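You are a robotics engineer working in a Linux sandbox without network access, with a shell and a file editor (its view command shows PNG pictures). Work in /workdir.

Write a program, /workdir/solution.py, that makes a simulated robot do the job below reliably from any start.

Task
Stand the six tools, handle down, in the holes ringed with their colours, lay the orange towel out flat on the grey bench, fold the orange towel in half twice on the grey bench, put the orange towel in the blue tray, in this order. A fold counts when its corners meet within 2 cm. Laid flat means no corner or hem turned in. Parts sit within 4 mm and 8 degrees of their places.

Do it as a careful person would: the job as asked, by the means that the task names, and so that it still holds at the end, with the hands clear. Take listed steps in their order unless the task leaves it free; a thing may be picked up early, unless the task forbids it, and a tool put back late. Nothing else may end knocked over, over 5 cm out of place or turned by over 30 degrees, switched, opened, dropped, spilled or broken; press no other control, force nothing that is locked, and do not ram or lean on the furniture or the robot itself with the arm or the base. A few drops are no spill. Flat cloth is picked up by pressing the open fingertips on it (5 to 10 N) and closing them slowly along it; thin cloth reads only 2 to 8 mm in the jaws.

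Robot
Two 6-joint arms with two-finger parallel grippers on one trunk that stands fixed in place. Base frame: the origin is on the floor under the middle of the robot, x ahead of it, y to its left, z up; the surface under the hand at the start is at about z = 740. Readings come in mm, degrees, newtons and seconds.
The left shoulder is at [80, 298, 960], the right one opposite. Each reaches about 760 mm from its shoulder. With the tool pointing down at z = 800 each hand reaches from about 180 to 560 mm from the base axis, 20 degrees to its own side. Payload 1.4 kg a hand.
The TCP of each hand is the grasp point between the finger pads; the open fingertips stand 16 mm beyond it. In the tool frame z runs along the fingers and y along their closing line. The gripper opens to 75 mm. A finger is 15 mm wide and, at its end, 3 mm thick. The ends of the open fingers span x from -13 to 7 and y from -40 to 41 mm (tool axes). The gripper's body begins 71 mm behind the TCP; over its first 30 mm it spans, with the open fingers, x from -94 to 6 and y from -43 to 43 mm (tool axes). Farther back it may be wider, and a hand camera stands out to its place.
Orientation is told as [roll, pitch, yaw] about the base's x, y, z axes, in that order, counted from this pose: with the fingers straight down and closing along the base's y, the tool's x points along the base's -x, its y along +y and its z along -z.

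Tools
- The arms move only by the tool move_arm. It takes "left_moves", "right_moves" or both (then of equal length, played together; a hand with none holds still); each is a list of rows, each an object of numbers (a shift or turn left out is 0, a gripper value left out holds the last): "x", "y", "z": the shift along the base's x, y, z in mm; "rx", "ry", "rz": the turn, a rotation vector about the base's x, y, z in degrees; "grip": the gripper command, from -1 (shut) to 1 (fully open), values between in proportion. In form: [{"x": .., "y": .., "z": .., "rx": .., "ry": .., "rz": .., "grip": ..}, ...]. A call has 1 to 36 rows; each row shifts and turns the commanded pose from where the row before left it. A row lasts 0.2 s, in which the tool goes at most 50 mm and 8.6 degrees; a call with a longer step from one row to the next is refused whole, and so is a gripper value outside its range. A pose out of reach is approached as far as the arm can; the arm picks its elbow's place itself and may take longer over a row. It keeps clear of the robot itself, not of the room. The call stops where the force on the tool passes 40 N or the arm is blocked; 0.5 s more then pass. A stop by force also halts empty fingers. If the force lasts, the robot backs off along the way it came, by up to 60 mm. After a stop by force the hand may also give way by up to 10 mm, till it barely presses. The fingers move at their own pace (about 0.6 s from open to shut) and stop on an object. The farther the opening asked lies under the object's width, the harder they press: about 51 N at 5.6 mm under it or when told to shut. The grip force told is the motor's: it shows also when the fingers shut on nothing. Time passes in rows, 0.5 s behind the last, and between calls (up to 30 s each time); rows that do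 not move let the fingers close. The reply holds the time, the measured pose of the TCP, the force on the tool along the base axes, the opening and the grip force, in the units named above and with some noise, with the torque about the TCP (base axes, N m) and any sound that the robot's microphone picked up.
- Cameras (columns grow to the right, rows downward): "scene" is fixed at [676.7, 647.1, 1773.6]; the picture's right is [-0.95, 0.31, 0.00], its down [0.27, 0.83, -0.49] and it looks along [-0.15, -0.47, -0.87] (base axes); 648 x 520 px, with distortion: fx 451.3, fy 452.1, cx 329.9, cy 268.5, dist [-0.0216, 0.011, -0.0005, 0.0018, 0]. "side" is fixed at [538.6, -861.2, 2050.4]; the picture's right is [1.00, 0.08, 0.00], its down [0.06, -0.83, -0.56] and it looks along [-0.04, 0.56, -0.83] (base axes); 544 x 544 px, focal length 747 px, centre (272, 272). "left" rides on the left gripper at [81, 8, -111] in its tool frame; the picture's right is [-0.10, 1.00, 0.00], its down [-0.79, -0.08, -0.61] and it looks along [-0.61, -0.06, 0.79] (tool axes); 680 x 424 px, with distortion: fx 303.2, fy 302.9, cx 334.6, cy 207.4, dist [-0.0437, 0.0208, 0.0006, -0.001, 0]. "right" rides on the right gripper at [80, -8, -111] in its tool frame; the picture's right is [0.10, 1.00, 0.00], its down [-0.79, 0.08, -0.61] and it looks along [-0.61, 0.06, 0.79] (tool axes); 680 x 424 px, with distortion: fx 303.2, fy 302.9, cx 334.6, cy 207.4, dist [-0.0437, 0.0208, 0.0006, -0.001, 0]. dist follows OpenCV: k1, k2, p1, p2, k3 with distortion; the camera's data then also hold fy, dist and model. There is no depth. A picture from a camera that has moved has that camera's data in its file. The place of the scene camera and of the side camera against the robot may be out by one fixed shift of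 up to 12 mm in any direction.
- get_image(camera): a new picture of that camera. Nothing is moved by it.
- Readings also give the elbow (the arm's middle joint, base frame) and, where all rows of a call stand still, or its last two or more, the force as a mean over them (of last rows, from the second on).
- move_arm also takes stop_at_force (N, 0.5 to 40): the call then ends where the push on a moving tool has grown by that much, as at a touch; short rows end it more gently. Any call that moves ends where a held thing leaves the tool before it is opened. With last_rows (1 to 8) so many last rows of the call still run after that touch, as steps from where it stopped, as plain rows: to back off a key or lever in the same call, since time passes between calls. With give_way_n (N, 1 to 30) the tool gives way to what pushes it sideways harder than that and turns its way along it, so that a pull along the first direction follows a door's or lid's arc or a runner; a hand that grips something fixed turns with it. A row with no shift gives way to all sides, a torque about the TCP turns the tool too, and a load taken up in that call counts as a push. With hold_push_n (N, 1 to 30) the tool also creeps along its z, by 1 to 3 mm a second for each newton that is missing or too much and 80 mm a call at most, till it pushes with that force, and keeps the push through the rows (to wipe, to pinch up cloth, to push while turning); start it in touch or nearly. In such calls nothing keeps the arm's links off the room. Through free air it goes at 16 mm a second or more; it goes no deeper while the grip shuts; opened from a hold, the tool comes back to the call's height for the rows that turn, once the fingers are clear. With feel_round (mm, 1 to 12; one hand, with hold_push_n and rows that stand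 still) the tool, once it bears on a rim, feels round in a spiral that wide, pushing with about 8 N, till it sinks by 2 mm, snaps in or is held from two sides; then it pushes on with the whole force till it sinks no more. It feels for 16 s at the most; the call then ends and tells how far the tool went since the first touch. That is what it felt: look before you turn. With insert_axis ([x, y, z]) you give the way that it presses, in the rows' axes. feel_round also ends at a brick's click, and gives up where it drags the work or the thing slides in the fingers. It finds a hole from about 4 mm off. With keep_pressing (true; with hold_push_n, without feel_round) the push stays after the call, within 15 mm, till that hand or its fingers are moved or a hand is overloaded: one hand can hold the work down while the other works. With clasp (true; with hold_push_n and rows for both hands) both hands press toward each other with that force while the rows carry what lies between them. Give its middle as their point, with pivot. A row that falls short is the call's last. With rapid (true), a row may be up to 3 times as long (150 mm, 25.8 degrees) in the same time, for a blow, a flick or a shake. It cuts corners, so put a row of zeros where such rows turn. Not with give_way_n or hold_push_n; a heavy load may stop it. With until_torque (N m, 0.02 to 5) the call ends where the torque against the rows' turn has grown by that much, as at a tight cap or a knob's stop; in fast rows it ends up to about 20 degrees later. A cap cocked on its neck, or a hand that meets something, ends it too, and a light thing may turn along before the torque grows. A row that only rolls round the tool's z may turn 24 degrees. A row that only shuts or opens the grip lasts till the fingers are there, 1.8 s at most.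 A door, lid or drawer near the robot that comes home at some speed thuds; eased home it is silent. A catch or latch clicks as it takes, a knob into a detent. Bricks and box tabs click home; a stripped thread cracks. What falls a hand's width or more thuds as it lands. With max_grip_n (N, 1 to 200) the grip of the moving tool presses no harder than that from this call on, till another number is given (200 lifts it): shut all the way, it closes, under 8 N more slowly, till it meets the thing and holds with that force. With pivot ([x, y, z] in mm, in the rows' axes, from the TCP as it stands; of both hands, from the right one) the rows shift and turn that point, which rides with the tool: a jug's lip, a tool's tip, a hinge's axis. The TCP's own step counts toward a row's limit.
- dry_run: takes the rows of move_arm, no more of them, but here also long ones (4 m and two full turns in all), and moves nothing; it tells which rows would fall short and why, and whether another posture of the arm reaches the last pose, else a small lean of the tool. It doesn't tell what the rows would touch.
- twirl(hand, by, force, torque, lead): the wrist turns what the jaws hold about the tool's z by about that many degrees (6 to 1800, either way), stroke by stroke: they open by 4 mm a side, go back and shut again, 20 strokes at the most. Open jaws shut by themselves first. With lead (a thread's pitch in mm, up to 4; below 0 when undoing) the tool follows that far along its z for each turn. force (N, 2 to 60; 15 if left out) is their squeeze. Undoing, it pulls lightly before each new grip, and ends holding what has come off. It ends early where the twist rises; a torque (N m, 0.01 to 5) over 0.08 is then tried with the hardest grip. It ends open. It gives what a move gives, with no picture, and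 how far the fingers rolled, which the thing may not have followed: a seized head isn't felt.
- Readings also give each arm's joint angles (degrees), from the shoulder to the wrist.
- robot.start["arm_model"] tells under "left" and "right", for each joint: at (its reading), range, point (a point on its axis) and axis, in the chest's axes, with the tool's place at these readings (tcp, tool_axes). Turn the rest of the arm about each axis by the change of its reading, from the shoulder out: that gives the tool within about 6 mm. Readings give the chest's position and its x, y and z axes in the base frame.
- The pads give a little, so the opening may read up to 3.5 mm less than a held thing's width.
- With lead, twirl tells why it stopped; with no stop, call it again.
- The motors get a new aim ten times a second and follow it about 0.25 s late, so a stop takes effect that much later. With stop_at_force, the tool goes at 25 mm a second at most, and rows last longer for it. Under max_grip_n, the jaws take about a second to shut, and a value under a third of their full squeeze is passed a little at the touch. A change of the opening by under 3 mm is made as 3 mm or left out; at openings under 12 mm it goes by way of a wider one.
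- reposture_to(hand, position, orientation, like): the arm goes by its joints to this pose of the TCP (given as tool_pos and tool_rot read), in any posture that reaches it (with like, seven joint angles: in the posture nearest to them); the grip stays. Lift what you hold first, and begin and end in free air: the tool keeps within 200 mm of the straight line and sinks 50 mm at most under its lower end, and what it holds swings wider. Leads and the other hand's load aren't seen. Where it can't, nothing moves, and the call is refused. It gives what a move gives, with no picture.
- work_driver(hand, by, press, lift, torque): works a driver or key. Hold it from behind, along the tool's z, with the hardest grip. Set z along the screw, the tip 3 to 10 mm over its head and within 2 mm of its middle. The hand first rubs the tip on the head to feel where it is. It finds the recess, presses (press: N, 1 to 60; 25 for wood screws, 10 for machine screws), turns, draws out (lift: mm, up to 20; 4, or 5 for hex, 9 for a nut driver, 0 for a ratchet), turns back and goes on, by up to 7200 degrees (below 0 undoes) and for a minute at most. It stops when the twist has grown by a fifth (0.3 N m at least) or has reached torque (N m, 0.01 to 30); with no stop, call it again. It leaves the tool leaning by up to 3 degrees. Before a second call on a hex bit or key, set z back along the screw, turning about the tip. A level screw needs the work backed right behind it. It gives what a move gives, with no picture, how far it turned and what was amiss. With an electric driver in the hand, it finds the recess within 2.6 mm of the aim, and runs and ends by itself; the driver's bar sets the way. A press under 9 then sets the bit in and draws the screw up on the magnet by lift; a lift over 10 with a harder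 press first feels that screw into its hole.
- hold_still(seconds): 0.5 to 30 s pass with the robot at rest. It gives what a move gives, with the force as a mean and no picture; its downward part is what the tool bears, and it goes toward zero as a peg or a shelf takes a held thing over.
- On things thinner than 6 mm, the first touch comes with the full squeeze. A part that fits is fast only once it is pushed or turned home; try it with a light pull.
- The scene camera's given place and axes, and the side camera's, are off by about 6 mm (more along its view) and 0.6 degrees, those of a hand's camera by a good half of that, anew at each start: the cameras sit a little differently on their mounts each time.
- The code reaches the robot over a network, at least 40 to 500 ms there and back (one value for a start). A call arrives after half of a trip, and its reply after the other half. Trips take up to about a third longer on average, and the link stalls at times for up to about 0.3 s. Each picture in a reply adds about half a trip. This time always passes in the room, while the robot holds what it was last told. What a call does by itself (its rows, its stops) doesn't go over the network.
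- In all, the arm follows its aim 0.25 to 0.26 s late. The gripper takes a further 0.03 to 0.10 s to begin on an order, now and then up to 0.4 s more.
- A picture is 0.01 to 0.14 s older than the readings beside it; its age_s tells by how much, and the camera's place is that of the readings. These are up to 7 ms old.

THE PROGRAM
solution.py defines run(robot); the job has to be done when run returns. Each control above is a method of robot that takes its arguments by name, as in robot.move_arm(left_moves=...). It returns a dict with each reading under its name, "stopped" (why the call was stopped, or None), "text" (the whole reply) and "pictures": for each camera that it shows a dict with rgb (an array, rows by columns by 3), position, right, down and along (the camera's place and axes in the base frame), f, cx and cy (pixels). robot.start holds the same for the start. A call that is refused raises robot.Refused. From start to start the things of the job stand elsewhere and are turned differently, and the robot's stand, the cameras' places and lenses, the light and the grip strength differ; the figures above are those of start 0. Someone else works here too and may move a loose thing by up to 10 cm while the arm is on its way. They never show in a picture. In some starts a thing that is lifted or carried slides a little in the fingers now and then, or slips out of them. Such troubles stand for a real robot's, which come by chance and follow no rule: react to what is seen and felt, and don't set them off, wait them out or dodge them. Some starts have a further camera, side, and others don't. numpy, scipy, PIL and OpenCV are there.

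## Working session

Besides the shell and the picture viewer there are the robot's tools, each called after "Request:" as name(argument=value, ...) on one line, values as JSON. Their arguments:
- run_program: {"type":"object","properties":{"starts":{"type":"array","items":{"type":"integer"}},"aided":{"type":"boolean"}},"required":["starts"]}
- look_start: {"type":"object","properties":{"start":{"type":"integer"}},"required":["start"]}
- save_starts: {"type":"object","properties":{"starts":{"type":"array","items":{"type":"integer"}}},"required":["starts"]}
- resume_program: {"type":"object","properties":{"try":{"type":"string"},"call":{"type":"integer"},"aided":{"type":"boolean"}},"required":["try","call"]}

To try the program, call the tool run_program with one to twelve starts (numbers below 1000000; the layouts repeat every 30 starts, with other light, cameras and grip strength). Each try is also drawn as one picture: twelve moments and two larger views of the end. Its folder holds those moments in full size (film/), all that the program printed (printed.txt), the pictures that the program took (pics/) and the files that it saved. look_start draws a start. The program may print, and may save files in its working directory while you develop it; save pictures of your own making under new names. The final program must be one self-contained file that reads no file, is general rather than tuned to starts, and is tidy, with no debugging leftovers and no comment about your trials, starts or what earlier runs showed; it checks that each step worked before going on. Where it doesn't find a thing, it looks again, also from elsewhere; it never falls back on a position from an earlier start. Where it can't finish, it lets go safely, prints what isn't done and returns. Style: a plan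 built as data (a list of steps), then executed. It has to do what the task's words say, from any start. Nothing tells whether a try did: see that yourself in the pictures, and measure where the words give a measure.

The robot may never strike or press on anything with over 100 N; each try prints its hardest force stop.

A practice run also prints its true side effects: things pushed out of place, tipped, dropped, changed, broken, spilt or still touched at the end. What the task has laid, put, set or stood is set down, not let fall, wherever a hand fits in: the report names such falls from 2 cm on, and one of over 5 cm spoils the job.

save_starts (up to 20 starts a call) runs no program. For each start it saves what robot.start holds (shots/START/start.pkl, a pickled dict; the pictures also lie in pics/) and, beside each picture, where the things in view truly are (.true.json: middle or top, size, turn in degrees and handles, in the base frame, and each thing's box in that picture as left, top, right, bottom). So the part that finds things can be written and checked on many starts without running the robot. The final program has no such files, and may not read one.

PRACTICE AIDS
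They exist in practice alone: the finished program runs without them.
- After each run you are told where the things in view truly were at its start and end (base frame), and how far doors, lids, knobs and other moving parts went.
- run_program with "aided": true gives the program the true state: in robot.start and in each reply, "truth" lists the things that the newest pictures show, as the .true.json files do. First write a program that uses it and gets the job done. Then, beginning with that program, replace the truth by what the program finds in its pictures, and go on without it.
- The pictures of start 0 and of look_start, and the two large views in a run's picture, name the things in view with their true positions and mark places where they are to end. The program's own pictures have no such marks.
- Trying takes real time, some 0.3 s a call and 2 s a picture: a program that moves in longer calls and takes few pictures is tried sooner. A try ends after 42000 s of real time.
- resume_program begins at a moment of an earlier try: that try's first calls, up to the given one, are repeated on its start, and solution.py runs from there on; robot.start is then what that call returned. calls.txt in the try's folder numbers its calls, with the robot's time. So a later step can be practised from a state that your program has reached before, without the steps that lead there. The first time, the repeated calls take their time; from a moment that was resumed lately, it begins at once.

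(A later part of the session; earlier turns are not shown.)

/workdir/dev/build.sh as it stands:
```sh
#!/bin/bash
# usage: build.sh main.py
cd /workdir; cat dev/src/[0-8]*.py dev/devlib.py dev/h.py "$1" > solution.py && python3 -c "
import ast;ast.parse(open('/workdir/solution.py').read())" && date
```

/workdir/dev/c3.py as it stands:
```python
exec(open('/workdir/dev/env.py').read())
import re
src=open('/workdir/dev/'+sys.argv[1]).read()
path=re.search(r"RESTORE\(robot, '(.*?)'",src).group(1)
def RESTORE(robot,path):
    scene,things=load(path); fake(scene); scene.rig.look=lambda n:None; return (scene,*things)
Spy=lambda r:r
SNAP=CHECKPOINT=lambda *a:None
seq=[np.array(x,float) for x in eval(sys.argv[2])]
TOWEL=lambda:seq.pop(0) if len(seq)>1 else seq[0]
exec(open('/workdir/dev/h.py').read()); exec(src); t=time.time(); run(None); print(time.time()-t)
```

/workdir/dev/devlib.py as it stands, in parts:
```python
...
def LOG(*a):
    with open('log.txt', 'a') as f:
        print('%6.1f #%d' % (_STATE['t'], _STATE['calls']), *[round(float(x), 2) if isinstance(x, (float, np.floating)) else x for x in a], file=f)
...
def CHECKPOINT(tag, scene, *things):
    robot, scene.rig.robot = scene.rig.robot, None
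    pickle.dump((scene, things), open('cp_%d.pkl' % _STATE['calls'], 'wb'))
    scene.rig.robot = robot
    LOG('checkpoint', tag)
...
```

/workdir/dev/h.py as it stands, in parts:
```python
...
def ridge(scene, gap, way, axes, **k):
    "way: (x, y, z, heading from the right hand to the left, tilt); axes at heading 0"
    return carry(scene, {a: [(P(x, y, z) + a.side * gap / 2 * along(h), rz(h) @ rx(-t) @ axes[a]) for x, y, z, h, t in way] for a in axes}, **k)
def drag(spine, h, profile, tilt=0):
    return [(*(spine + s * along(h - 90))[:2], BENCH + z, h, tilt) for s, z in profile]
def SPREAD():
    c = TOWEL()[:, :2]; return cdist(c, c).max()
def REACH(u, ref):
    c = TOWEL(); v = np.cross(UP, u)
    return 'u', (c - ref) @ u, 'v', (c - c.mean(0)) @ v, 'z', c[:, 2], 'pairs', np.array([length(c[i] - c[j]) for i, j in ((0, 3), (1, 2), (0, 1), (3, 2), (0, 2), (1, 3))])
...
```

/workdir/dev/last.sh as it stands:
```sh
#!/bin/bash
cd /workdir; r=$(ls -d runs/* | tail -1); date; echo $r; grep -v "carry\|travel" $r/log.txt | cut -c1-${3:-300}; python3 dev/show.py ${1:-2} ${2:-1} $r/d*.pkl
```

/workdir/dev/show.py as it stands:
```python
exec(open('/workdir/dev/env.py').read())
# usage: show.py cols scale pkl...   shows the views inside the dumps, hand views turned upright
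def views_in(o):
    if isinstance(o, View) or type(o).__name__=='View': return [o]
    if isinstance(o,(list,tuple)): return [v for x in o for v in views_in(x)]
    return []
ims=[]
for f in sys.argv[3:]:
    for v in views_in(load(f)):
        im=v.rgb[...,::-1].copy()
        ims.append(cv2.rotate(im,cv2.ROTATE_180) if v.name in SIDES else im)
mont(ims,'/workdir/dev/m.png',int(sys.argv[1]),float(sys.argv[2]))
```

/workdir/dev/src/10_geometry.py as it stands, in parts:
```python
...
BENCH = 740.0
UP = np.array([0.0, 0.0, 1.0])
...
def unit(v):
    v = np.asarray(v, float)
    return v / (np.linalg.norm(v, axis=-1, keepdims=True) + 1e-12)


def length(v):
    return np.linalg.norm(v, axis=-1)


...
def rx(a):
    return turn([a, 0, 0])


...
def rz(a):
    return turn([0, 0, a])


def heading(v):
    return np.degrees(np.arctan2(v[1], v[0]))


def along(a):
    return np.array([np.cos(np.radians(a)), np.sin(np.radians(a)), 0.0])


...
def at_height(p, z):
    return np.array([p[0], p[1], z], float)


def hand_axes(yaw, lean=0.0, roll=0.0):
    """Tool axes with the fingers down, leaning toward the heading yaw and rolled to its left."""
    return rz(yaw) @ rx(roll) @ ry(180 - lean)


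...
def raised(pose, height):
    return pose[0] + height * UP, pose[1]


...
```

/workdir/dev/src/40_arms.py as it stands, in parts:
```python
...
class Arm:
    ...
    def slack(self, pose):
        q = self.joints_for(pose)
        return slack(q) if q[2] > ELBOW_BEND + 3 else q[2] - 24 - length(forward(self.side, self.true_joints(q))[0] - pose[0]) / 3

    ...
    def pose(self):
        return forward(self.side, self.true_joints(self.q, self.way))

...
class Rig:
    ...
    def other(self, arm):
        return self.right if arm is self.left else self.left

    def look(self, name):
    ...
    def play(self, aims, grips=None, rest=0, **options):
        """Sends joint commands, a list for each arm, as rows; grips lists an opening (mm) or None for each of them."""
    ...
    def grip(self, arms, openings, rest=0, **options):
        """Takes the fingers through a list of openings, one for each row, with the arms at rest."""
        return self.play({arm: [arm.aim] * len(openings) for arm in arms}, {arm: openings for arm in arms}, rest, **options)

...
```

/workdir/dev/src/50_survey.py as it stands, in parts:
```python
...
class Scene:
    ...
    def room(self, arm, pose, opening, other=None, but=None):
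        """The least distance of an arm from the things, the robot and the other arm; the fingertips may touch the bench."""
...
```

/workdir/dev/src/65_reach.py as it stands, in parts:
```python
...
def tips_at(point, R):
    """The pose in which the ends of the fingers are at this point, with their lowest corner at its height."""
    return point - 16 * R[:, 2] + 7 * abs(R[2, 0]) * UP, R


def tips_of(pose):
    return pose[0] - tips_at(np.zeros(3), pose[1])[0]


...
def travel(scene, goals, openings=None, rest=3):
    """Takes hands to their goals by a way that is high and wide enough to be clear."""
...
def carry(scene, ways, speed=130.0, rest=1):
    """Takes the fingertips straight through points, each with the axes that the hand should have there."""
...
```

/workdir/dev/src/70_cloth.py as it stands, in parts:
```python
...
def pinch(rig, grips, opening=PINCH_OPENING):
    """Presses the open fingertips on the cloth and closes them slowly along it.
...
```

View /workdir/dev/m.png

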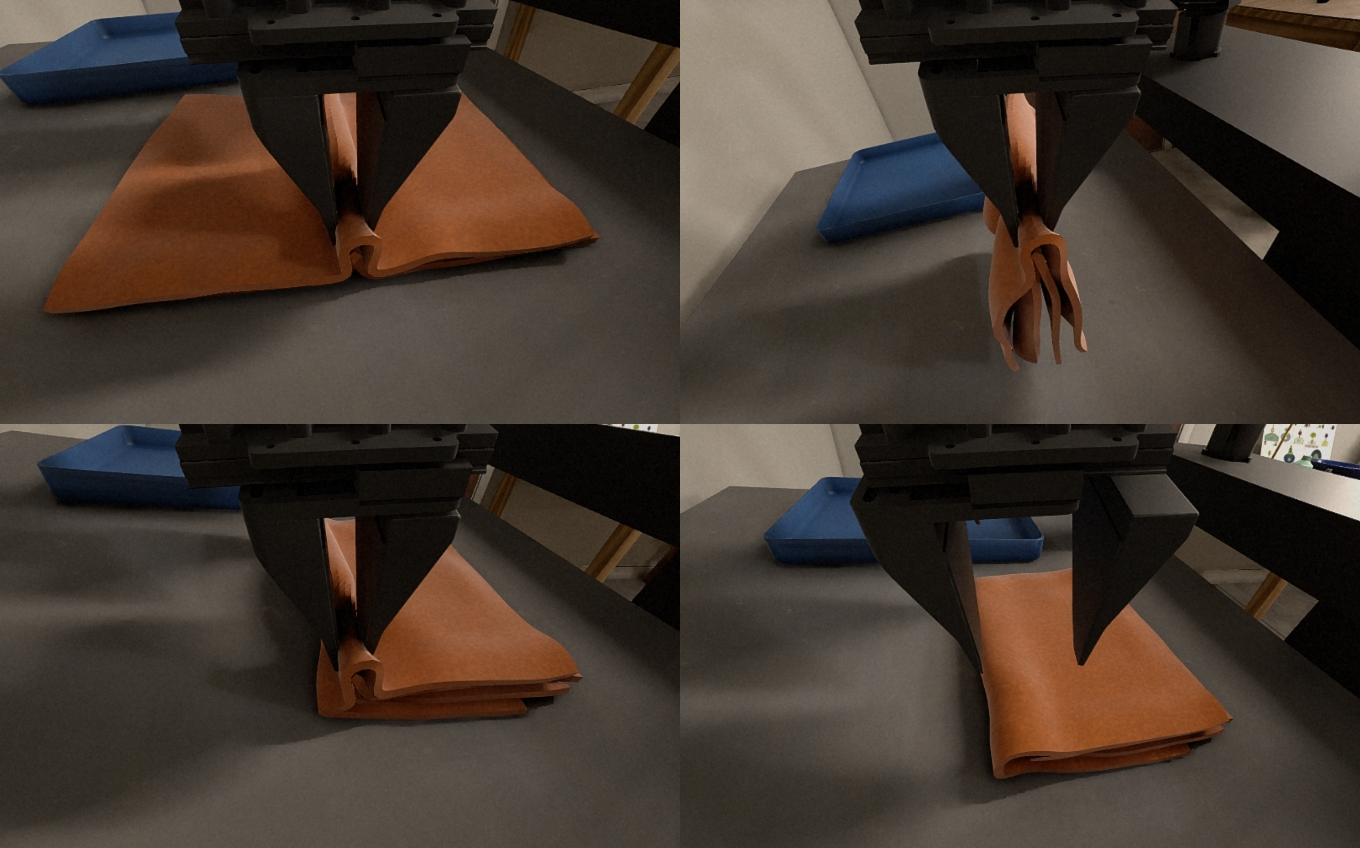

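```bash
cd /workdir; for r in 023 024 025 027 028 031 032 034 036; do echo "== $r"; sed -n '/^def run/,$p' runs/${r}_start6/solution.py | grep -n "pinch(\|RESTORE\|OPENING\|opening" | cut -c1-200 | head -5; grep "SNAP\|shut" runs/${r}_start6/log.txt | cut -c1-170; done
```

```text
== 023
3:    scene, = RESTORE(robot, '/workdir/runs/022_start6/cp_98.pkl'); rig = scene.rig; L, R = rig.left, rig.right
4:    for inside, opening, force in ((28, 42, 5), (30, 70, 5), (45, 72, 5)):
6:        LOG('TEST', inside, opening, force, c[:2].tolist())
11:        rig.move({a: [raised(p, 40)] for a, p in grips.items()}, openings={L: opening, R: opening})
17:        for w in list(np.linspace(opening, 13, 4)) + [0]:
 192.6 #122 SNAP 6 up [[237, 138, 743], [285, -129, 761], [672, -122, 743], [644, 173, 747]] 0.99 780.0 {}
 213.2 #150 SNAP 12 up [[261, 120, 767], [280, -102, 773], [652, -115, 743], [626, 179, 747]] 0.96 795.0 {}
 233.8 #178 SNAP 18 up [[265, 112, 760], [276, -106, 762], [635, -112, 743], [613, 182, 747]] 0.92 794.0 {}
== 024
3:    scene, = RESTORE(robot, '/workdir/runs/022_start6/cp_98.pkl'); rig = scene.rig; L, R = rig.left, rig.right
10:    rig.move({a: [raised(p, 50)] for a, (p, _) in grips.items()}, openings={L: 66, R: 66})
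11:    pinch(rig, grips)
 186.8 #105   shut [-2.2  3.4  3.1] [-2.9  3.1  9.1] 3.8 [-1.1 -5.1  0.3] [-2.4 -2.5  5.4] 4.4
 186.8 #107 SNAP 1 shut [[288, 101, 741], [303, -110, 741], [676, -123, 743], [647, 172, 747]] 0.95 766.0 {}
 192.7 #111 SNAP 2 over [[323, 92, 841], [332, -108, 854], [512, -172, 743], [496, 123, 747]] 0.56 883.0 {}
 196.9 #115 SNAP 3 down [[429, 62, 751], [456, -129, 753], [513, -172, 743], [495, 122, 748]] 0.51 783.0 {}
 198.5 #118 SNAP 4 open [[419, 63, 751], [455, -129, 752], [513, -172, 743], [491, 121, 748]] 0.51 791.0 {}
 201.5 #123 SNAP 5 off [[479, 85, 785], [514, -172, 749], [513, -172, 743], [492, 123, 748]] 0.51 785.0 {}
== 025
3:    scene, = RESTORE(robot, '/workdir/runs/024_start6/cp_123.pkl'); rig = scene.rig; L, R = rig.left, rig.right
9:        travel(scene, {R: raised(pose, 50)}, openings={R: 74})
10:        pinch(rig, {R: (pose, np.zeros(3))}, 74)
 206.9 #126 SNAP 1 corner [[479, 86, 784], [514, -172, 749], [513, -172, 743], [492, 123, 748]] 0.51 784.0 {}
 221.5 #131   shut [-0.5  1.1  1.7] [-1.1 -1.   8.9] 8.4
 221.5 #132 SNAP 2 shut [[478, 83, 772], [502, -161, 749], [501, -162, 743], [486, 111, 747]] 0.43 781.0 {}
 223.7 #135 SNAP 3 up [[488, 65, 759], [501, -139, 750], [501, -140, 743], [493, 88, 747]] 0.36 834.0 {}
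 226.7 #139 SNAP 4 up [[477, -38, 825], [457, -113, 836], [477, -91, 823], [471, -53, 782]] 0.11 979.0 {}
 231.4 #141 SNAP 5 down [[486, 32, 743], [505, -20, 761], [499, -22, 746], [484, 13, 743]] 0.23 800.0 {}
 234.6 #145 SNAP 6 off [[486, 32, 743], [507, -26, 752], [503, -28, 743], [485, 12, 744]] 0.27 791.0 {}
== 027
3:    scene, = RESTORE(robot, '/workdir/runs/026_start6/cp_118.pkl'); rig = scene.rig; L, R = rig.left, rig.right
8:    travel(scene, {a: raised(p, 50) for a, (p, _) in grips.items()}, openings={R: 74})
9:    pinch(rig, grips, 74)
 217.3 #124   shut [ 0.6 -1.   2.5] [-2.1 -1.7  6.4] 9.0
 217.3 #125 SNAP 1 shut [[479, 104, 744], [447, -141, 743], [460, -148, 743], [489, 100, 746]] 0.39 780.0 {}
 220.6 #128 SNAP 2 hang [[442, -1, 768], [401, -37, 763], [454, -41, 774], [459, -2, 779]] 0.12 933.0 {}
 228.1 #131 SNAP 3 hang [[461, 129, 777], [421, 88, 765], [474, 86, 779], [476, 126, 789]] 0.12 937.0 {}
 229.5 #133 SNAP 4 down [[458, 124, 743], [432, 88, 743], [469, 80, 743], [470, 113, 749]] 0.13 898.0 {}
 231.0 #135 SNAP 5 down [[472, 106, 743], [438, 81, 743], [480, 57, 743], [482, 92, 743]] 0.15 881.0 {}
 232.4 #137 SNAP 6 down [[481, 73, 743], [422, 78, 743], [485, 23, 743], [492, 59, 743]] 0.17 866.0 {}
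 234.5 #139 SNAP 7 down [[474, 41, 743], [406, 36, 759], [500, -9, 744], [489, 34, 743]] 0.23 799.0 {}
 235.8 #141 SNAP 8 down [[468, 28, 743], [405, 18, 764], [499, -21, 744], [483, 21, 743]] 0.24 793.0 {}
 241.6 #147 SNAP 9 quarter [[476, 28, 743], [408, 22, 755], [503, -23, 744], [491, 20, 743]] 0.26 782.0 {}
== 028
3:    scene, = RESTORE(robot, '/workdir/runs/026_start6/cp_118.pkl'); rig = scene.rig; L, R = rig.left, rig.right
6:    rig.move({R: [raised(pose, 150)]}, openings={R: 40}, straight=False, rest=3)
 207.8 #119 SNAP 1 tray [[482, 133, 744], [459, -159, 743], [474, -164, 743], [492, 130, 747]] 0.5 766.0 {}
 210.6 #122 SNAP 2 tray [[482, 133, 744], [459, -159, 743], [474, -164, 743], [492, 130, 747]] 0.5 766.0 {}
 221.4 #134 SNAP 3 tray [[482, 133, 744], [459, -159, 743], [474, -164, 743], [492, 130, 747]] 0.5 766.0 {}
== 031
3:    scene, = RESTORE(robot, '/workdir/runs/029_start6/cp_124.pkl'); rig = scene.rig; L, R = rig.left, rig.right
 227.2 #126 SNAP 1 hang [[698, 65, 752], [694, 73, 788], [698, 88, 812], [666, 78, 772]] 0.09 922.0 {}
 231.8 #128 SNAP 2 down [[586, 73, 745], [555, 79, 753], [540, 91, 757], [558, 83, 743]] 0.28 779.0 {}
 236.5 #130 SNAP 3 hang [[714, 64, 757], [705, 72, 791], [702, 86, 814], [679, 78, 774]] 0.1 926.0 {}
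 241.1 #132 SNAP 4 down [[584, 74, 745], [553, 80, 753], [535, 93, 757], [555, 85, 743]] 0.28 780.0 {}
== 032
4:    scene, = RESTORE(robot, '/workdir/runs/029_start6/cp_114.pkl'); rig = scene.rig; L, R = rig.left, rig.right
6:    PINCH_FORCE = 10; opening = 54
11:    travel(scene, {a: raised(p, 50) for a, (p, _) in grips.items()}, openings={L: opening, R: opening})
12:    pinch(rig, grips, opening)
 216.0 #120   shut [ 2.6 -2.5  2.4] [-2.5  1.  14.2] 5.0 [5.6 4.  1.6] [-1.5 -1.9 12.2] 4.0
 216.0 #122 SNAP 1 shut [[389, 147, 743], [564, -22, 743], [567, -19, 747], [396, 148, 751]] 0.44 769.0 {}
 219.3 #124 SNAP 2 hang [[467, 61, 770], [461, 49, 773], [478, 59, 802], [464, 68, 785]] 0.12 931.0 {}
 228.1 #127 SNAP 3 down [[528, 84, 743], [527, 75, 749], [503, 93, 749], [497, 87, 743]] 0.25 784.0 {}
== 034
4:    scene, = RESTORE(robot, '/workdir/runs/033_start6/cp_115.pkl'); rig = scene.rig; L, R = rig.left, rig.right
6:    PINCH_FORCE = 8; opening = 58
8:    m = at_height((c[1] + c[2]) / 2 - 99 * along(y), BENCH) - (opening / 2 + 6) * u
10:    shift = -(opening / 2 - 4) * u
13:    travel(scene, {a: raised(p, 50) for a, (p, _) in grips.items()}, openings={L: opening, R: opening})
 218.4 #121   shut [15.7 -4.1  9.6] [ 5.  -0.9  9.4] 8.0 [14.7 -0.1  0.9] [4.7 1.  5.5] 7.6
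 218.4 #123 SNAP 1 shut [[266, 78, 743], [503, 43, 746], [506, 47, 748], [271, 82, 751]] 0.43 775.0 {}
 218.4 #123 checkpoint shut
 222.0 #125 SNAP 2 pulled [[348, 68, 743], [578, 35, 769], [581, 39, 771], [356, 72, 750]] 0.42 804.0 {}
 226.7 #128 SNAP 3 down [[337, 65, 743], [418, 61, 768], [418, 65, 772], [345, 70, 750]] 0.26 784.0 {}
 228.8 #131 SNAP 4 open [[337, 65, 743], [428, 56, 767], [424, 65, 777], [345, 70, 750]] 0.27 788.0 {}
 231.0 #134 SNAP 5 off [[333, 64, 743], [433, 58, 770], [398, 70, 779], [341, 70, 750]] 0.27 803.0 {}
== 036grep: runs/036_start6/log.txt: No such file or directory
```

```bash
cd /workdir; sed -n '/^def run/,$p' runs/034_start6/solution.py; cat runs/034_start6/log.txt | cut -c1-250; sed -n '/^def run/,$p' runs/036_start6/solution.py;  cat runs/036_start6/printed.txt | head -20; python3 dev/show.py 3 0.66 runs/034_start6/d*.pkl
```

```text
def run(robot):
    global PINCH_FORCE
    robot = Spy(robot)
    scene, = RESTORE(robot, '/workdir/runs/033_start6/cp_115.pkl'); rig = scene.rig; L, R = rig.left, rig.right
    rig.look('scene'); c = TOWEL()
    PINCH_FORCE = 8; opening = 58
    u = unit((c[1] + c[2] - c[0] - c[3]) * [1, 1, 0]); y = heading(u) + 90; gap = 158
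    m = at_height((c[1] + c[2]) / 2 - 99 * along(y), BENCH) - (opening / 2 + 6) * u
    axes = {L: hand_axes(180, 20), R: hand_axes(0, 22)}
    shift = -(opening / 2 - 4) * u
    grips = {k: (tips_at(m + k.side * gap / 2 * along(y), rz(y) @ axes[k]), shift) for k in axes}
    LOG([(k.slack(p), scene.room(k, p, 70, grips[rig.other(k)][0])) for k, (p, _) in grips.items()])
    travel(scene, {a: raised(p, 50) for a, (p, _) in grips.items()}, openings={L: opening, R: opening})
    pinch(rig, grips, opening)
    SNAP(rig, 'shut', ['left', 'right'])
    LOG([(tips_of(a.pose), a.width, a.force) for a in axes])
    CHECKPOINT('shut', scene)
    m = m + shift
    ridge(scene, gap, drag(m, y, [(10, 25)], 0) + drag(m, y, [(110, 25)], 30) + drag(m, y, [(100, 45)], 30), axes, speed=110, rest=2)
    SNAP(rig, 'pulled', ['left'])
    c = TOWEL(); end = at_height((c[0] + c[3]) / 2 - 99 * along(y), BENCH)
    ridge(scene, gap, drag(end, y, [(205, 70), (150, 85)], 30) + drag(end, y, [(95, 60), (58, 26)], 45), axes, speed=100, rest=3)
    SNAP(rig, 'down', ['left', 'right'])
    LOG(SPREAD(), [(tips_of(a.pose), a.width) for a in axes])
    CHECKPOINT('down', scene)
    rig.grip([L, R], [15, 25, 35], rest=2)
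    SNAP(rig, 'open', ['left', 'right'])
    carry(scene, {a: [(tips_of(a.pose) + [-40, 0, 45], a.pose[1])] for a in axes}, rest=4)
    SNAP(rig, 'off', ['left', 'right'])
    LOG(SPREAD())
    CHECKPOINT('off', scene)
 205.5 #116 [(np.float64(28.22714458005307), np.float64(25.636988521501998)), (np.float64(52.26627887870201), np.float64(25.636988521502))]
 205.5 #116    travel 70 50 0.26 18.26
 218.4 #121   shut [15.7 -4.1  9.6] [ 5.  -0.9  9.4] 8.0 [14.7 -0.1  0.9] [4.7 1.  5.5] 7.6
 218.4 #123 SNAP 1 shut [[266, 78, 743], [503, 43, 746], [506, 47, 748], [271, 82, 751]] 0.43 775.0 {}
 218.4 #123 [(array([497.8,  21.5, 749.9]), 8.0, array([ 5. , -0.9,  9.4])), (array([ 478.5, -126.8,  741.7]), 7.6, array([4.7, 1. , 5.5]))]
 218.4 #123 checkpoint shut
 218.4 #123    carry {'l': '-96/20/34/26 -101/35/47/25 -101/35/47/25', 'r': '83/22/50/26 89/36/48/25 89/36/48/25'}
 222.0 #125 SNAP 2 pulled [[348, 68, 743], [578, 35, 769], [581, 39, 771], [356, 72, 750]] 0.42 804.0 {}
 222.0 #125    carry {'l': '-101/35/48/25 -101/35/50/25 -104/48/38/25 -104/48/30/25', 'r': '89/36/50/25 89/36/50/25 92/49/24/25 92/49/18/25'}
 226.7 #128 SNAP 3 down [[337, 65, 743], [418, 61, 768], [418, 65, 772], [345, 70, 750]] 0.26 784.0 {}
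 226.7 #128 81.1 [(array([409.8,  38. , 768.2]), 6.9), (array([ 390.4, -110.2,  767.4]), 6.9)]
 226.7 #128 checkpoint down
 228.8 #131 SNAP 4 open [[337, 65, 743], [428, 56, 767], [424, 65, 777], [345, 70, 750]] 0.27 788.0 {}
 228.8 #131    carry {'l': '-104/48/25/22', 'r': '92/49/12/23'}
 231.0 #134 SNAP 5 off [[333, 64, 743], [433, 58, 770], [398, 70, 779], [341, 70, 750]] 0.27 803.0 {}
 231.0 #134 100.18
 231.0 #134 checkpoint off
Traceback (most recent call last):
KeyError: 'run'
```

View /workdir/dev/m.png

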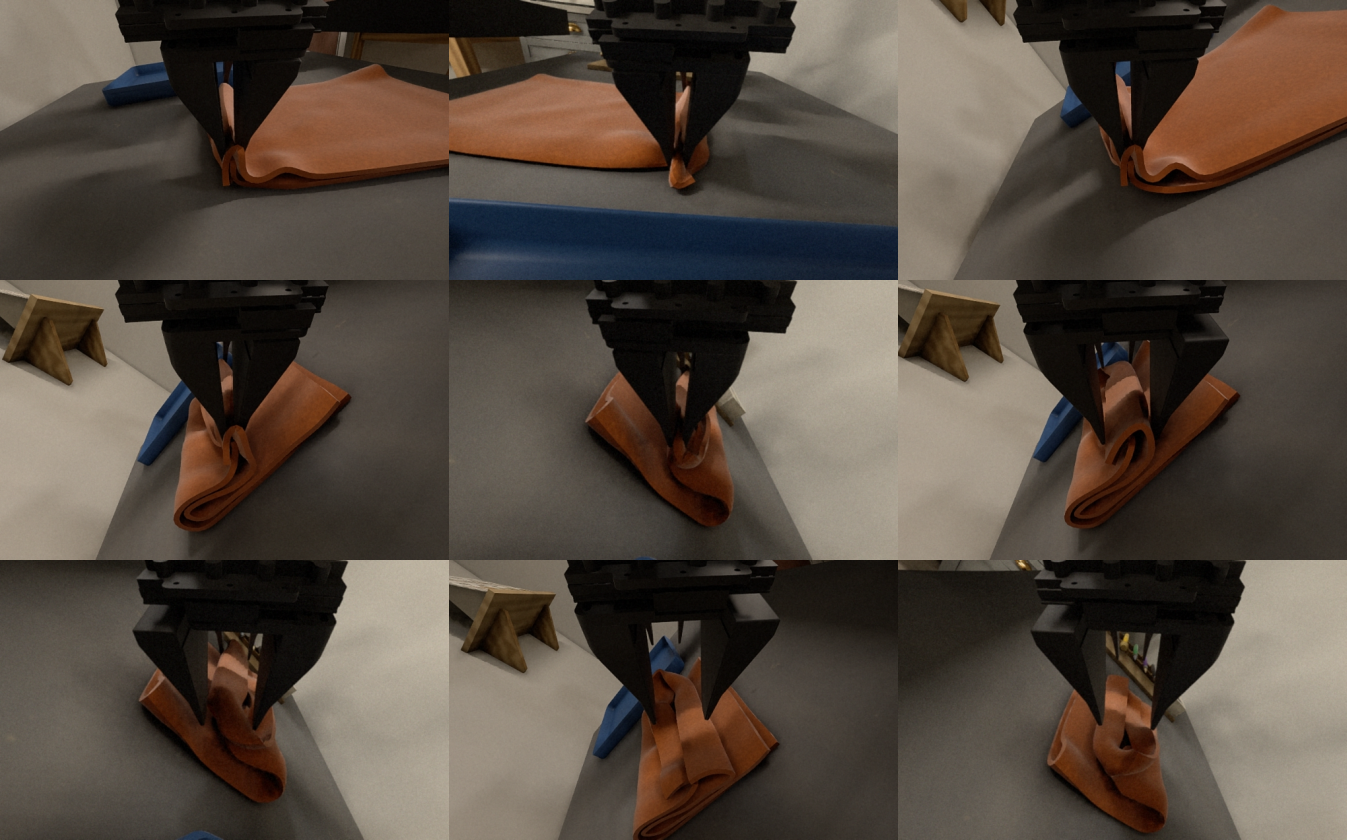

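```bash
cd /workdir; cat >> dev/devlib.py <<'E'
def VARIANT(base, variants):
    "the variant for this try, by the number of its folder"
    import glob
    n = max(int(os.path.basename(d)[:3]) for d in glob.glob('/workdir/runs/[0-9]*'))
    LOG('VARIANT', n, os.getcwd(), variants[(n - base) % len(variants)])
    return variants[(n - base) % len(variants)]
E
cat > dev/t4.py <<'E'
def run(robot):
    global PINCH_FORCE
    robot = Spy(robot)
    inside, opening, tilt = VARIANT(43, [(42, 54, 35), (52, 64, 35)])
    scene, = RESTORE(robot, '/workdir/runs/033_start6/cp_115.pkl'); rig = scene.rig; L, R = rig.left, rig.right
    rig.look('scene'); c = TOWEL()
    PINCH_FORCE = 8
    u = unit((c[1] + c[2] - c[0] - c[3]) * [1, 1, 0]); y = heading(u) + 90; gap = 162
    m = at_height((c[1] + c[2]) / 2 - 98 * along(y), BENCH) + (opening / 2 - inside) * u
    axes = {L: hand_axes(180, 14), R: hand_axes(0, 18)}
    grips = {k: (tips_at(m + k.side * gap / 2 * along(y), rz(y) @ rx(3) @ axes[k]), np.zeros(3)) for k in axes}
    LOG([(k.slack(p), scene.room(k, p, 70, grips[rig.other(k)][0])) for k, (p, _) in grips.items()])
    LOG([(p[1][:, 1] * np.sign(p[1][:, 1] @ u)) * 57 for p, _ in grips.values()])
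    travel(scene, {a: raised(p, 50) for a, (p, _) in grips.items()}, openings={L: opening, R: opening})
    pinch(rig, grips, opening)
    SNAP(rig, 'shut', ['left', 'right'])
    LOG([(tips_of(a.pose), a.width, a.force) for a in axes])
    CHECKPOINT('shut', scene)
    ridge(scene, gap, drag(m, y, [(5, 25)], 0) + drag(m, y, [(50, 25)], 20) + drag(m, y, [(40, 45)], 20), axes, speed=110, rest=2)
    SNAP(rig, 'pulled', ['left'])
    c = TOWEL(); end = at_height((c[0] + c[3]) / 2 - 98 * along(y), BENCH)
    ridge(scene, gap, drag(end, y, [(215, 75), (150, 90)], 25) + drag(end, y, [(90, 62)], tilt), axes, speed=100, rest=3)
    SNAP(rig, 'over', ['left'])
    c = TOWEL(); end = at_height((c[0] + c[3]) / 2 - 98 * along(y), BENCH)
    ridge(scene, gap, drag(end, y, [(inside - 4, 22)], tilt), axes, speed=80, rest=3)
    SNAP(rig, 'down', ['left', 'right'])
    LOG(SPREAD(), [(tips_of(a.pose), a.width) for a in axes])
    CHECKPOINT('down', scene)
    rig.grip([L, R], [15, 25], rest=2)
    SNAP(rig, 'open', ['left', 'right'])
    carry(scene, {a: [(tips_of(a.pose) - 45 * u + 8 * UP, a.pose[1]), (tips_of(a.pose) - 60 * u + 60 * UP, a.pose[1])] for a in axes}, speed=70, rest=4)
    SNAP(rig, 'off', ['left', 'right'])
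    LOG(SPREAD(), *REACH(-u, end))
    CHECKPOINT('off', scene)
E
dev/build.sh dev/t4.py; cd dev; sed -i 's/^SNAP=CHECKPOINT/VARIANT=lambda b,v:v[0]\nSNAP=CHECKPOINT/' c3.py; python3 c3.py t4.py "[[[247,73,743],[542,39,743],[545,44,748],[252,77,751]],[[320,66,743],[542,39,743],[545,44,748],[325,70,751]]]"
```

```text
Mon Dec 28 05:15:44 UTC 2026
[(np.float64(-14.307388524192504), np.float64(13.398607366034629)), (np.float64(39.663751598029556), np.float64(13.398607366034614))]
[array([56.6, -6.4, -3. ]), array([56.6, -6.4, -3. ])]
   travel 70 50 0.83 18.83
  shut [-22.7  13.6 -31.4] [ 0.1 -0.3 -1.2] 4 [-17.2  -7.3 -24.7] [-0.1 -0.3 -1. ] 4
[(array([503.1,  40.6, 708.8]), 4, array([ 0.1, -0.3, -1.2])), (array([ 490.2, -142.4,  715.4]), 4, array([-0.1, -0.3, -1. ]))]
   carry {'l': '-97/18/29/18 -98/24/32/13 -98/24/36/13', 'r': '83/17/40/18 86/26/50/13 86/26/51/13'}
   carry {'l': '-99/28/51/13 -99/28/54/13 -100/37/44/9', 'r': '87/30/53/13 87/30/50/13 89/38/28/9'}
   carry {'l': '-100/45/25/15', 'r': '89/38/18/15'}
226.07 [(array([358.2,  46.7, 762.1]), 4), (array([ 339.8, -113.9,  761.8]), 4)]
   carry {'l': '-94/43/17/31 -99/53/12/17', 'r': '89/38/13/18 89/38/16/20'}
226.07 u [   2.3 -221.4 -223.8   -2.3] v [ 1.6  3.3 -2.  -2.9] z [743. 743. 748. 751.] pairs [ 10.2   7.7 223.6 221.6 226.1 219.3]
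1.2083954811096191
```

```bash
cd /workdir; sed -i 's/hand_axes(180, 14), R: hand_axes(0, 18)/hand_axes(180, 20), R: hand_axes(0, 20)/' dev/t4.py; dev/build.sh dev/t4.py
```

```text
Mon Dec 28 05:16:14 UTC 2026
```

Request:
resume_program(try="runs/033_start6", call=115, aided=true)

```text
start 6: the program ran to its end; ended at 246 s after 22 calls; force stops 0; side effects: none; picture: runs/043_start6/film.png
truly, at the start (base frame, mm): tool stand middle [601.0, 297.0, 772.0], turned -96.0 degrees; red mop brush middle [318.0, 330.0, 770.0], turned -6.0 degrees; blue ball stylus middle [361.0, 327.0, 770.0], turned -6.0 degrees; yellow sponge stick middle [403.0, 322.0, 770.0], turned -6.0 degrees; green rubber shaper middle [447.0, 320.0, 770.0], turned -6.0 degrees; purple liner brush middle [489.0, 312.0, 770.0], turned -6.0 degrees; black hole punch middle [532.0, 307.0, 770.0], turned -6.0 degrees; orange towel middle [459.0, 23.0, 762.0], its own corners [[385.0, 69.0, 743.0], [453.0, -39.0, 745.0], [578.0, -75.0, 747.0], [444.0, 84.0, 764.0]], 30% lying open; grey bench top [480.0, 15.0, 740.0], turned -90.0 degrees; blue tray top [511.0, -317.0, 744.0], turned -91.0 degrees; tool board middle [466.0, 312.0, 754.0], turned -96.0 degrees
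truly, at the end (base frame, mm): tool stand middle [601.0, 297.0, 772.0], turned -96.0 degrees; red mop brush middle [318.0, 330.0, 770.0], turned -6.0 degrees; blue ball stylus middle [361.0, 327.0, 770.0], turned -6.0 degrees; yellow sponge stick middle [403.0, 322.0, 770.0], turned -6.0 degrees; green rubber shaper middle [447.0, 320.0, 770.0], turned -6.0 degrees; purple liner brush middle [489.0, 312.0, 770.0], turned -6.0 degrees; black hole punch middle [532.0, 307.0, 770.0], turned -6.0 degrees; orange towel middle [405.0, -2.0, 752.0], its own corners [[342.0, 100.0, 743.0], [349.0, 87.0, 770.0], [331.0, 98.0, 753.0], [349.0, 104.0, 750.0]], 27% lying open; grey bench top [480.0, 15.0, 740.0], turned -90.0 degrees; blue tray top [511.0, -317.0, 744.0], turned -91.0 degrees; tool board middle [466.0, 312.0, 754.0], turned -96.0 degrees; blue tray middle [511.0, -317.0, 755.0], turned -91.0 degrees
```

```bash
cd /workdir; dev/last.sh 3 0.66
```

```text
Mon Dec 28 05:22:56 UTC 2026
runs/043_start6
 205.5 #0 VARIANT 43 /workdir/runs/043_start6 (42, 54, 35)
 205.5 #116 [(np.float64(-10.970745286539552), np.float64(26.040871273672238)), (np.float64(41.23707463708127), np.float64(26.040871273672224))]
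 205.5 #116 [array([56.6, -6.4, -3. ]), array([56.6, -6.4, -3. ])]
 221.2 #122   shut [-0.8  2.   3.4] [-1.4  0.7 11.3] 9.9 [-11.3  -1.   -3.2] [-0.9 -0.2 14.5] 8.0
 221.2 #124 SNAP 1 shut [[304, 100, 743], [543, 29, 741], [546, 33, 743], [311, 102, 751]] 0.45 769.0 {}
 221.2 #124 [(array([525.9,  28.7, 743.6]), 9.9, array([-1.4,  0.7, 11.3])), (array([ 495.5, -134.2,  737.7]), 8.0, array([-0.9, -0.2, 14.5]))]
 221.2 #124 checkpoint shut
 225.6 #126 SNAP 2 pulled [[360, 96, 743], [572, 26, 753], [578, 31, 762], [368, 99, 751]] 0.42 803.0 {}
 229.6 #128 SNAP 3 over [[362, 99, 743], [465, 75, 781], [467, 79, 791], [369, 103, 751]] 0.28 819.0 {}
 231.7 #131 SNAP 4 down [[348, 101, 743], [424, 84, 760], [423, 88, 763], [354, 105, 749]] 0.26 783.0 {}
 231.7 #131 77.88 [(array([402.1,  78.8, 761.3]), 8.0), (array([386.3, -82. , 762.9]), 6.9)]
 231.7 #131 checkpoint down
 242.8 #134 SNAP 5 open [[349, 101, 743], [430, 82, 765], [430, 87, 769], [356, 106, 752]] 0.26 785.0 {}
 246.2 #137 SNAP 6 off [[342, 100, 743], [349, 87, 770], [331, 98, 753], [349, 104, 750]] 0.27 777.0 {}
 246.2 #137 21.1 u [23.2 14.8 33.9 16.7] v [-2.6  9.5  0.6 -7.4] z [743. 770. 753. 750.] pairs [10.7 27.1 30.8 19.2 15.  26.2]
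 246.2 #137 checkpoint off
```

View /workdir/dev/m.png

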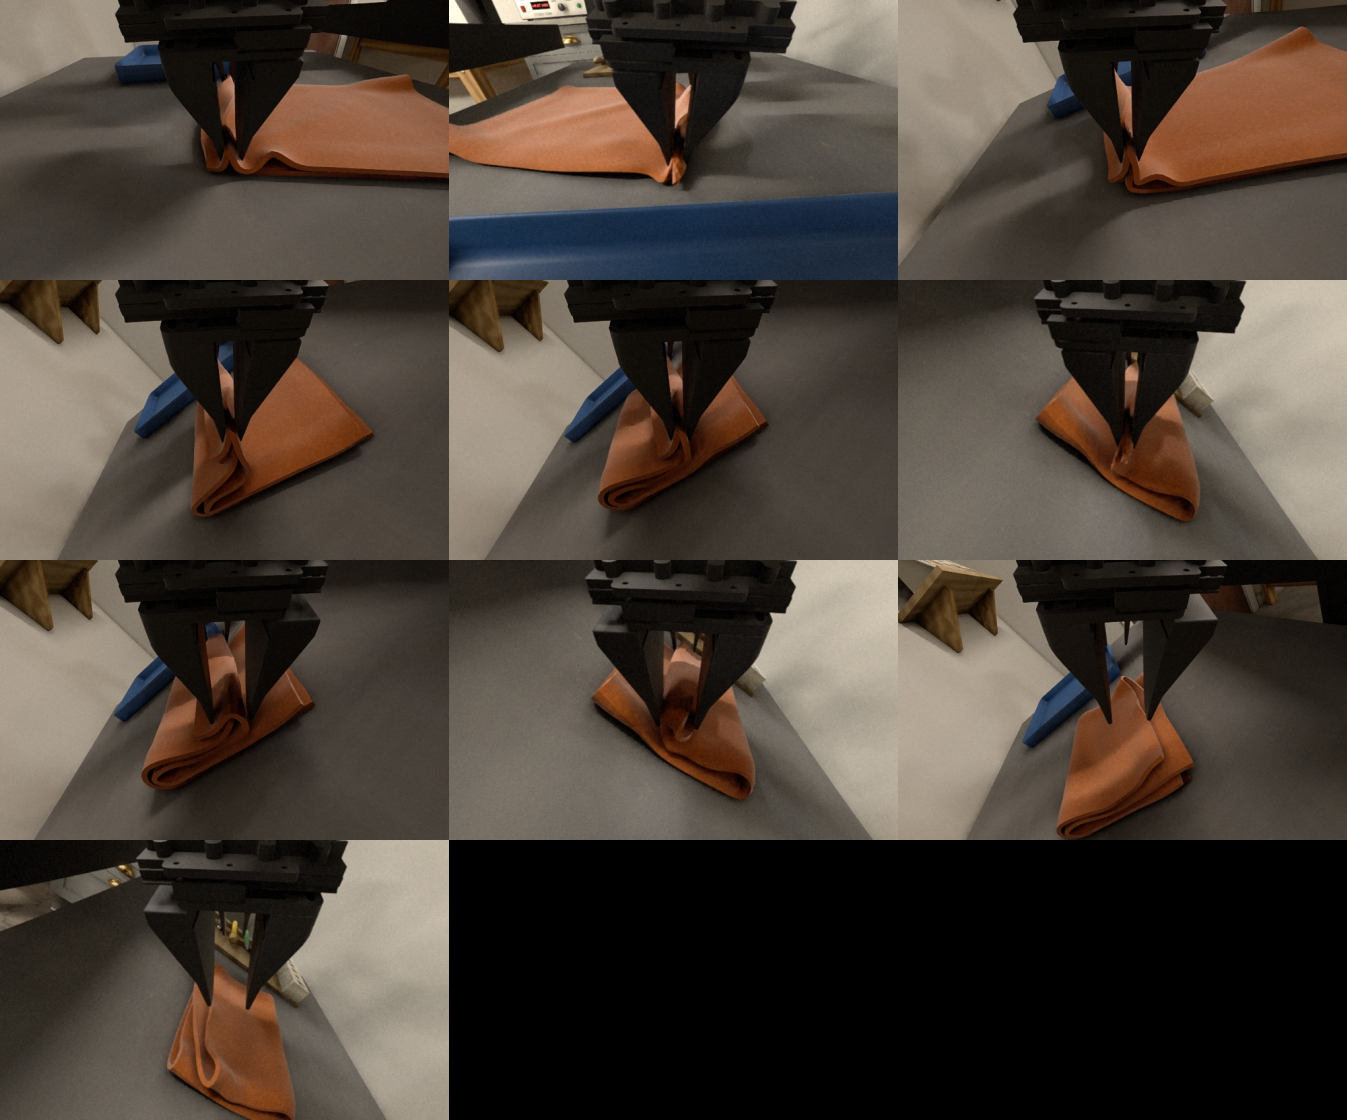

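```bash
cd /workdir; cat runs/043_start6/calls.txt | tail -24 | cut -c1-200; ls runs/043_start6/film; grep travel runs/043_start6/log.txt
```

```text
114 205.3 s get_image
115 205.5 s get_image
116 205.6 s get_image
117 212.6 s move_arm
118 214.0 s move_arm
119 215.3 s move_arm
120 216.5 s move_arm
121 217.8 s move_arm
122 221.2 s move_arm
123 221.3 s get_image
124 221.4 s get_image
125 225.6 s move_arm
126 225.7 s get_image
127 229.6 s move_arm
128 229.6 s get_image
129 231.7 s move_arm
130 231.8 s get_image
131 231.8 s get_image
132 242.8 s move_arm
133 242.9 s get_image
134 243.0 s get_image
135 246.2 s move_arm
136 246.2 s get_image
137 246.3 s get_image
00_205s.png
01_205s.png
02_206s.png
03_206s.png
04_216s.png
05_216s.png
06_230s.png
07_230s.png
08_243s.png
09_243s.png
10_246s.png
11_246s.png
 205.5 #116    travel 70 50 5.13 23.13
```

View /workdir/runs/043_start6/film.png

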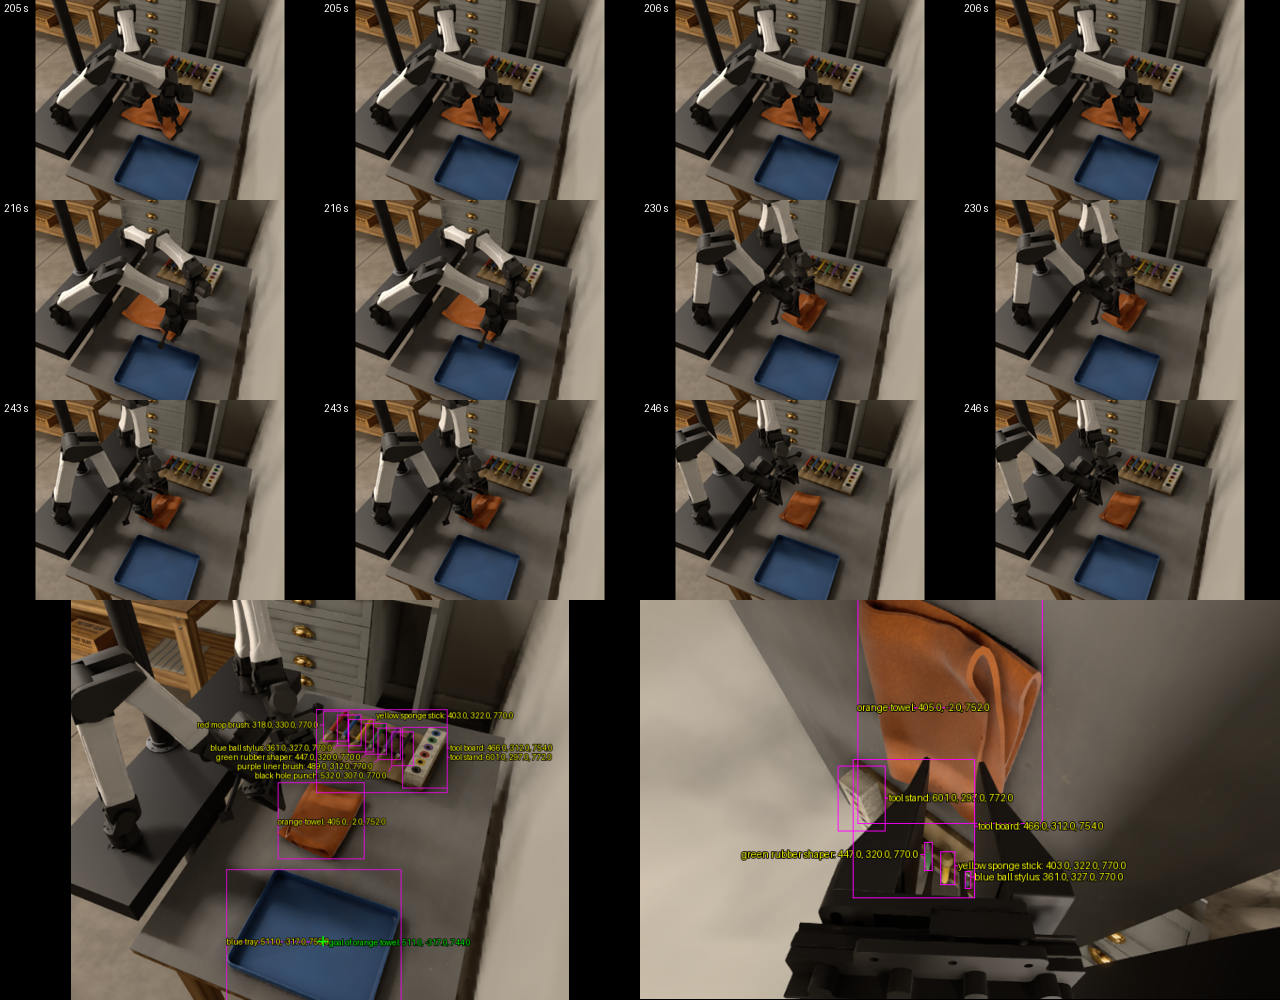

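```bash
cd /workdir; cat >> dev/h.py <<'E'
def foldover(scene, inside, opening, tilt, gap=162, lean=16, force=8, end_height=22, sweep=((35, 22), (55, 26), (65, 70)), wide=22, across=98, ahead=4):
    global PINCH_FORCE
    rig = scene.rig; L, R = rig.left, rig.right
    rig.look('scene'); c = TOWEL()
    PINCH_FORCE = force
    u = unit((c[1] + c[2] - c[0] - c[3]) * [1, 1, 0]); y = heading(u) + 90
    total = length((c[1] - c[0])[:2])
    m = at_height(c[0] - across * along(y), BENCH) - (opening / 2 - inside) * u
    axes = {L: hand_axes(180, lean), R: hand_axes(0, lean)}
    grips = {k: (tips_at(m + k.side * gap / 2 * along(y), rz(y) @ rx(-3) @ axes[k]), np.zeros(3)) for k in axes}
    LOG([(k.slack(p), scene.room(k, p, opening, grips[rig.other(k)][0])) for k, (p, _) in grips.items()], *REACH(u, m))
    travel(scene, {a: raised(p, 50) for a, (p, _) in grips.items()}, openings={L: opening, R: opening})
    pinch(rig, grips, opening)
    SNAP(rig, 'shut', ['left', 'right'])
    LOG([(tips_of(a.pose) - m) @ np.array([u, along(y), UP]).T for a in axes], [a.width for a in axes], *REACH(u, m))
    CHECKPOINT('shut', scene)
    ridge(scene, gap, drag(m, y, [(0, 60), (10, 122)], 0), axes, speed=110, rest=2)
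    SNAP(rig, 'apex', ['left', 'right'])
    CHECKPOINT('apex', scene)
    c = TOWEL(); end = at_height(c[1] - across * along(y), BENCH)
    LOG('s at apex', (end - tips_of(L.pose)) @ u, tips_of(L.pose)[2] - BENCH)
    last = inside - ahead
    ridge(scene, gap, drag(end, y, [(-last - 98, end_height + 100)], 0) + drag(end, y, [(-last - 45, end_height + 46), (-last, end_height)], -tilt), axes, speed=90, rest=3)
    SNAP(rig, 'down', ['left', 'right'])
    LOG([(tips_of(a.pose) - end) @ np.array([u, along(y), UP]).T for a in axes], *REACH(u, end))
    CHECKPOINT('down', scene)
    rig.play({a: [a.aim] for a in axes}, {a: [wide] for a in axes})
    SNAP(rig, 'open', ['left', 'right'])
    ridge(scene, gap, drag(end, y, [(-last + s, z) for s, z in sweep], -tilt), axes, speed=70, rest=4)
    SNAP(rig, 'off', ['left', 'right'])
    LOG(SPREAD(), *REACH(u, end))
    CHECKPOINT('off', scene)
E
cat > dev/t4.py <<'E'
def run(robot):
    robot = Spy(robot)
    scene, = RESTORE(robot, '/workdir/runs/033_start6/cp_115.pkl'); rig = scene.rig; L, R = rig.left, rig.right
    foldover(scene, 42, 54, 15)
E
dev/build.sh dev/t4.py; cd dev; python3 c3.py t4.py "[[[247,73,743],[542,39,743],[545,44,748],[252,77,751]],[[247,73,743],[542,39,743],[545,44,748],[252,77,751]],[[247,73,743],[542,39,743],[545,44,748],[252,77,751]],[[320,66,743],[442,50,743],[445,54,748],[325,70,751]]]" | cut -c1-250
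```

```text
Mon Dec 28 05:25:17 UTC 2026
[(np.float64(39.618925005943424), np.float64(-16.290758812080753)), (np.float64(25.94960400814051), np.float64(-16.290758812080753))] u [-15.  282.  284.4 -10.5] v [-2.3 -2.7  2.7  2.3] z [743. 743. 748. 751.] pairs [ 10.2   7.7 297.  294.9 299.4 292
   travel 70 50 0.0 -16.3
  shut [-11.8  14.5 -10.7] [ 0.1 -0.3 -1.2] 4 [-12.7 -12.4  -7.5] [-0.1 -0.3 -1. ] 4
[array([-14. ,  94.8, -10.6]), array([-11.8, -95.4,  -7.4])] [4, 4] u [-15.  282.  284.4 -10.5] v [-2.3 -2.7  2.7  2.3] z [743. 743. 748. 751.] pairs [ 10.2   7.7 297.  294.9 299.4 292.6]
   carry {'l': '-98/29/27/29 -98/29/37/31', 'r': '83/16/32/29 83/15/42/31'}
s at apex 171.36 122.0
   carry {'l': '-97/21/52/13 -94/21/26/10 -94/21/25/12', 'r': '83/16/46/13 81/21/37/10 81/21/38/12'}
[array([-38.1,  80.8,  21.9]), array([-38.2, -80.7,  22.1])] u [-123.    -0.     2.5 -118.5] v [-1.2 -3.3  1.1  3.4] z [743. 743. 748. 751.] pairs [ 10.2   7.1 123.  121.1 125.7 119. ]
   carry {'l': '-94/21/15/12 -95/21/26/18 -95/21/15/18', 'r': '81/21/32/12 81/21/28/18 81/21/18/18'}
125.57 u [-123.    -0.     2.5 -118.5] v [-1.2 -3.3  1.1  3.4] z [743. 743. 748. 751.] pairs [ 10.2   7.1 123.  121.1 125.7 119. ]
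1.052952527999878
```

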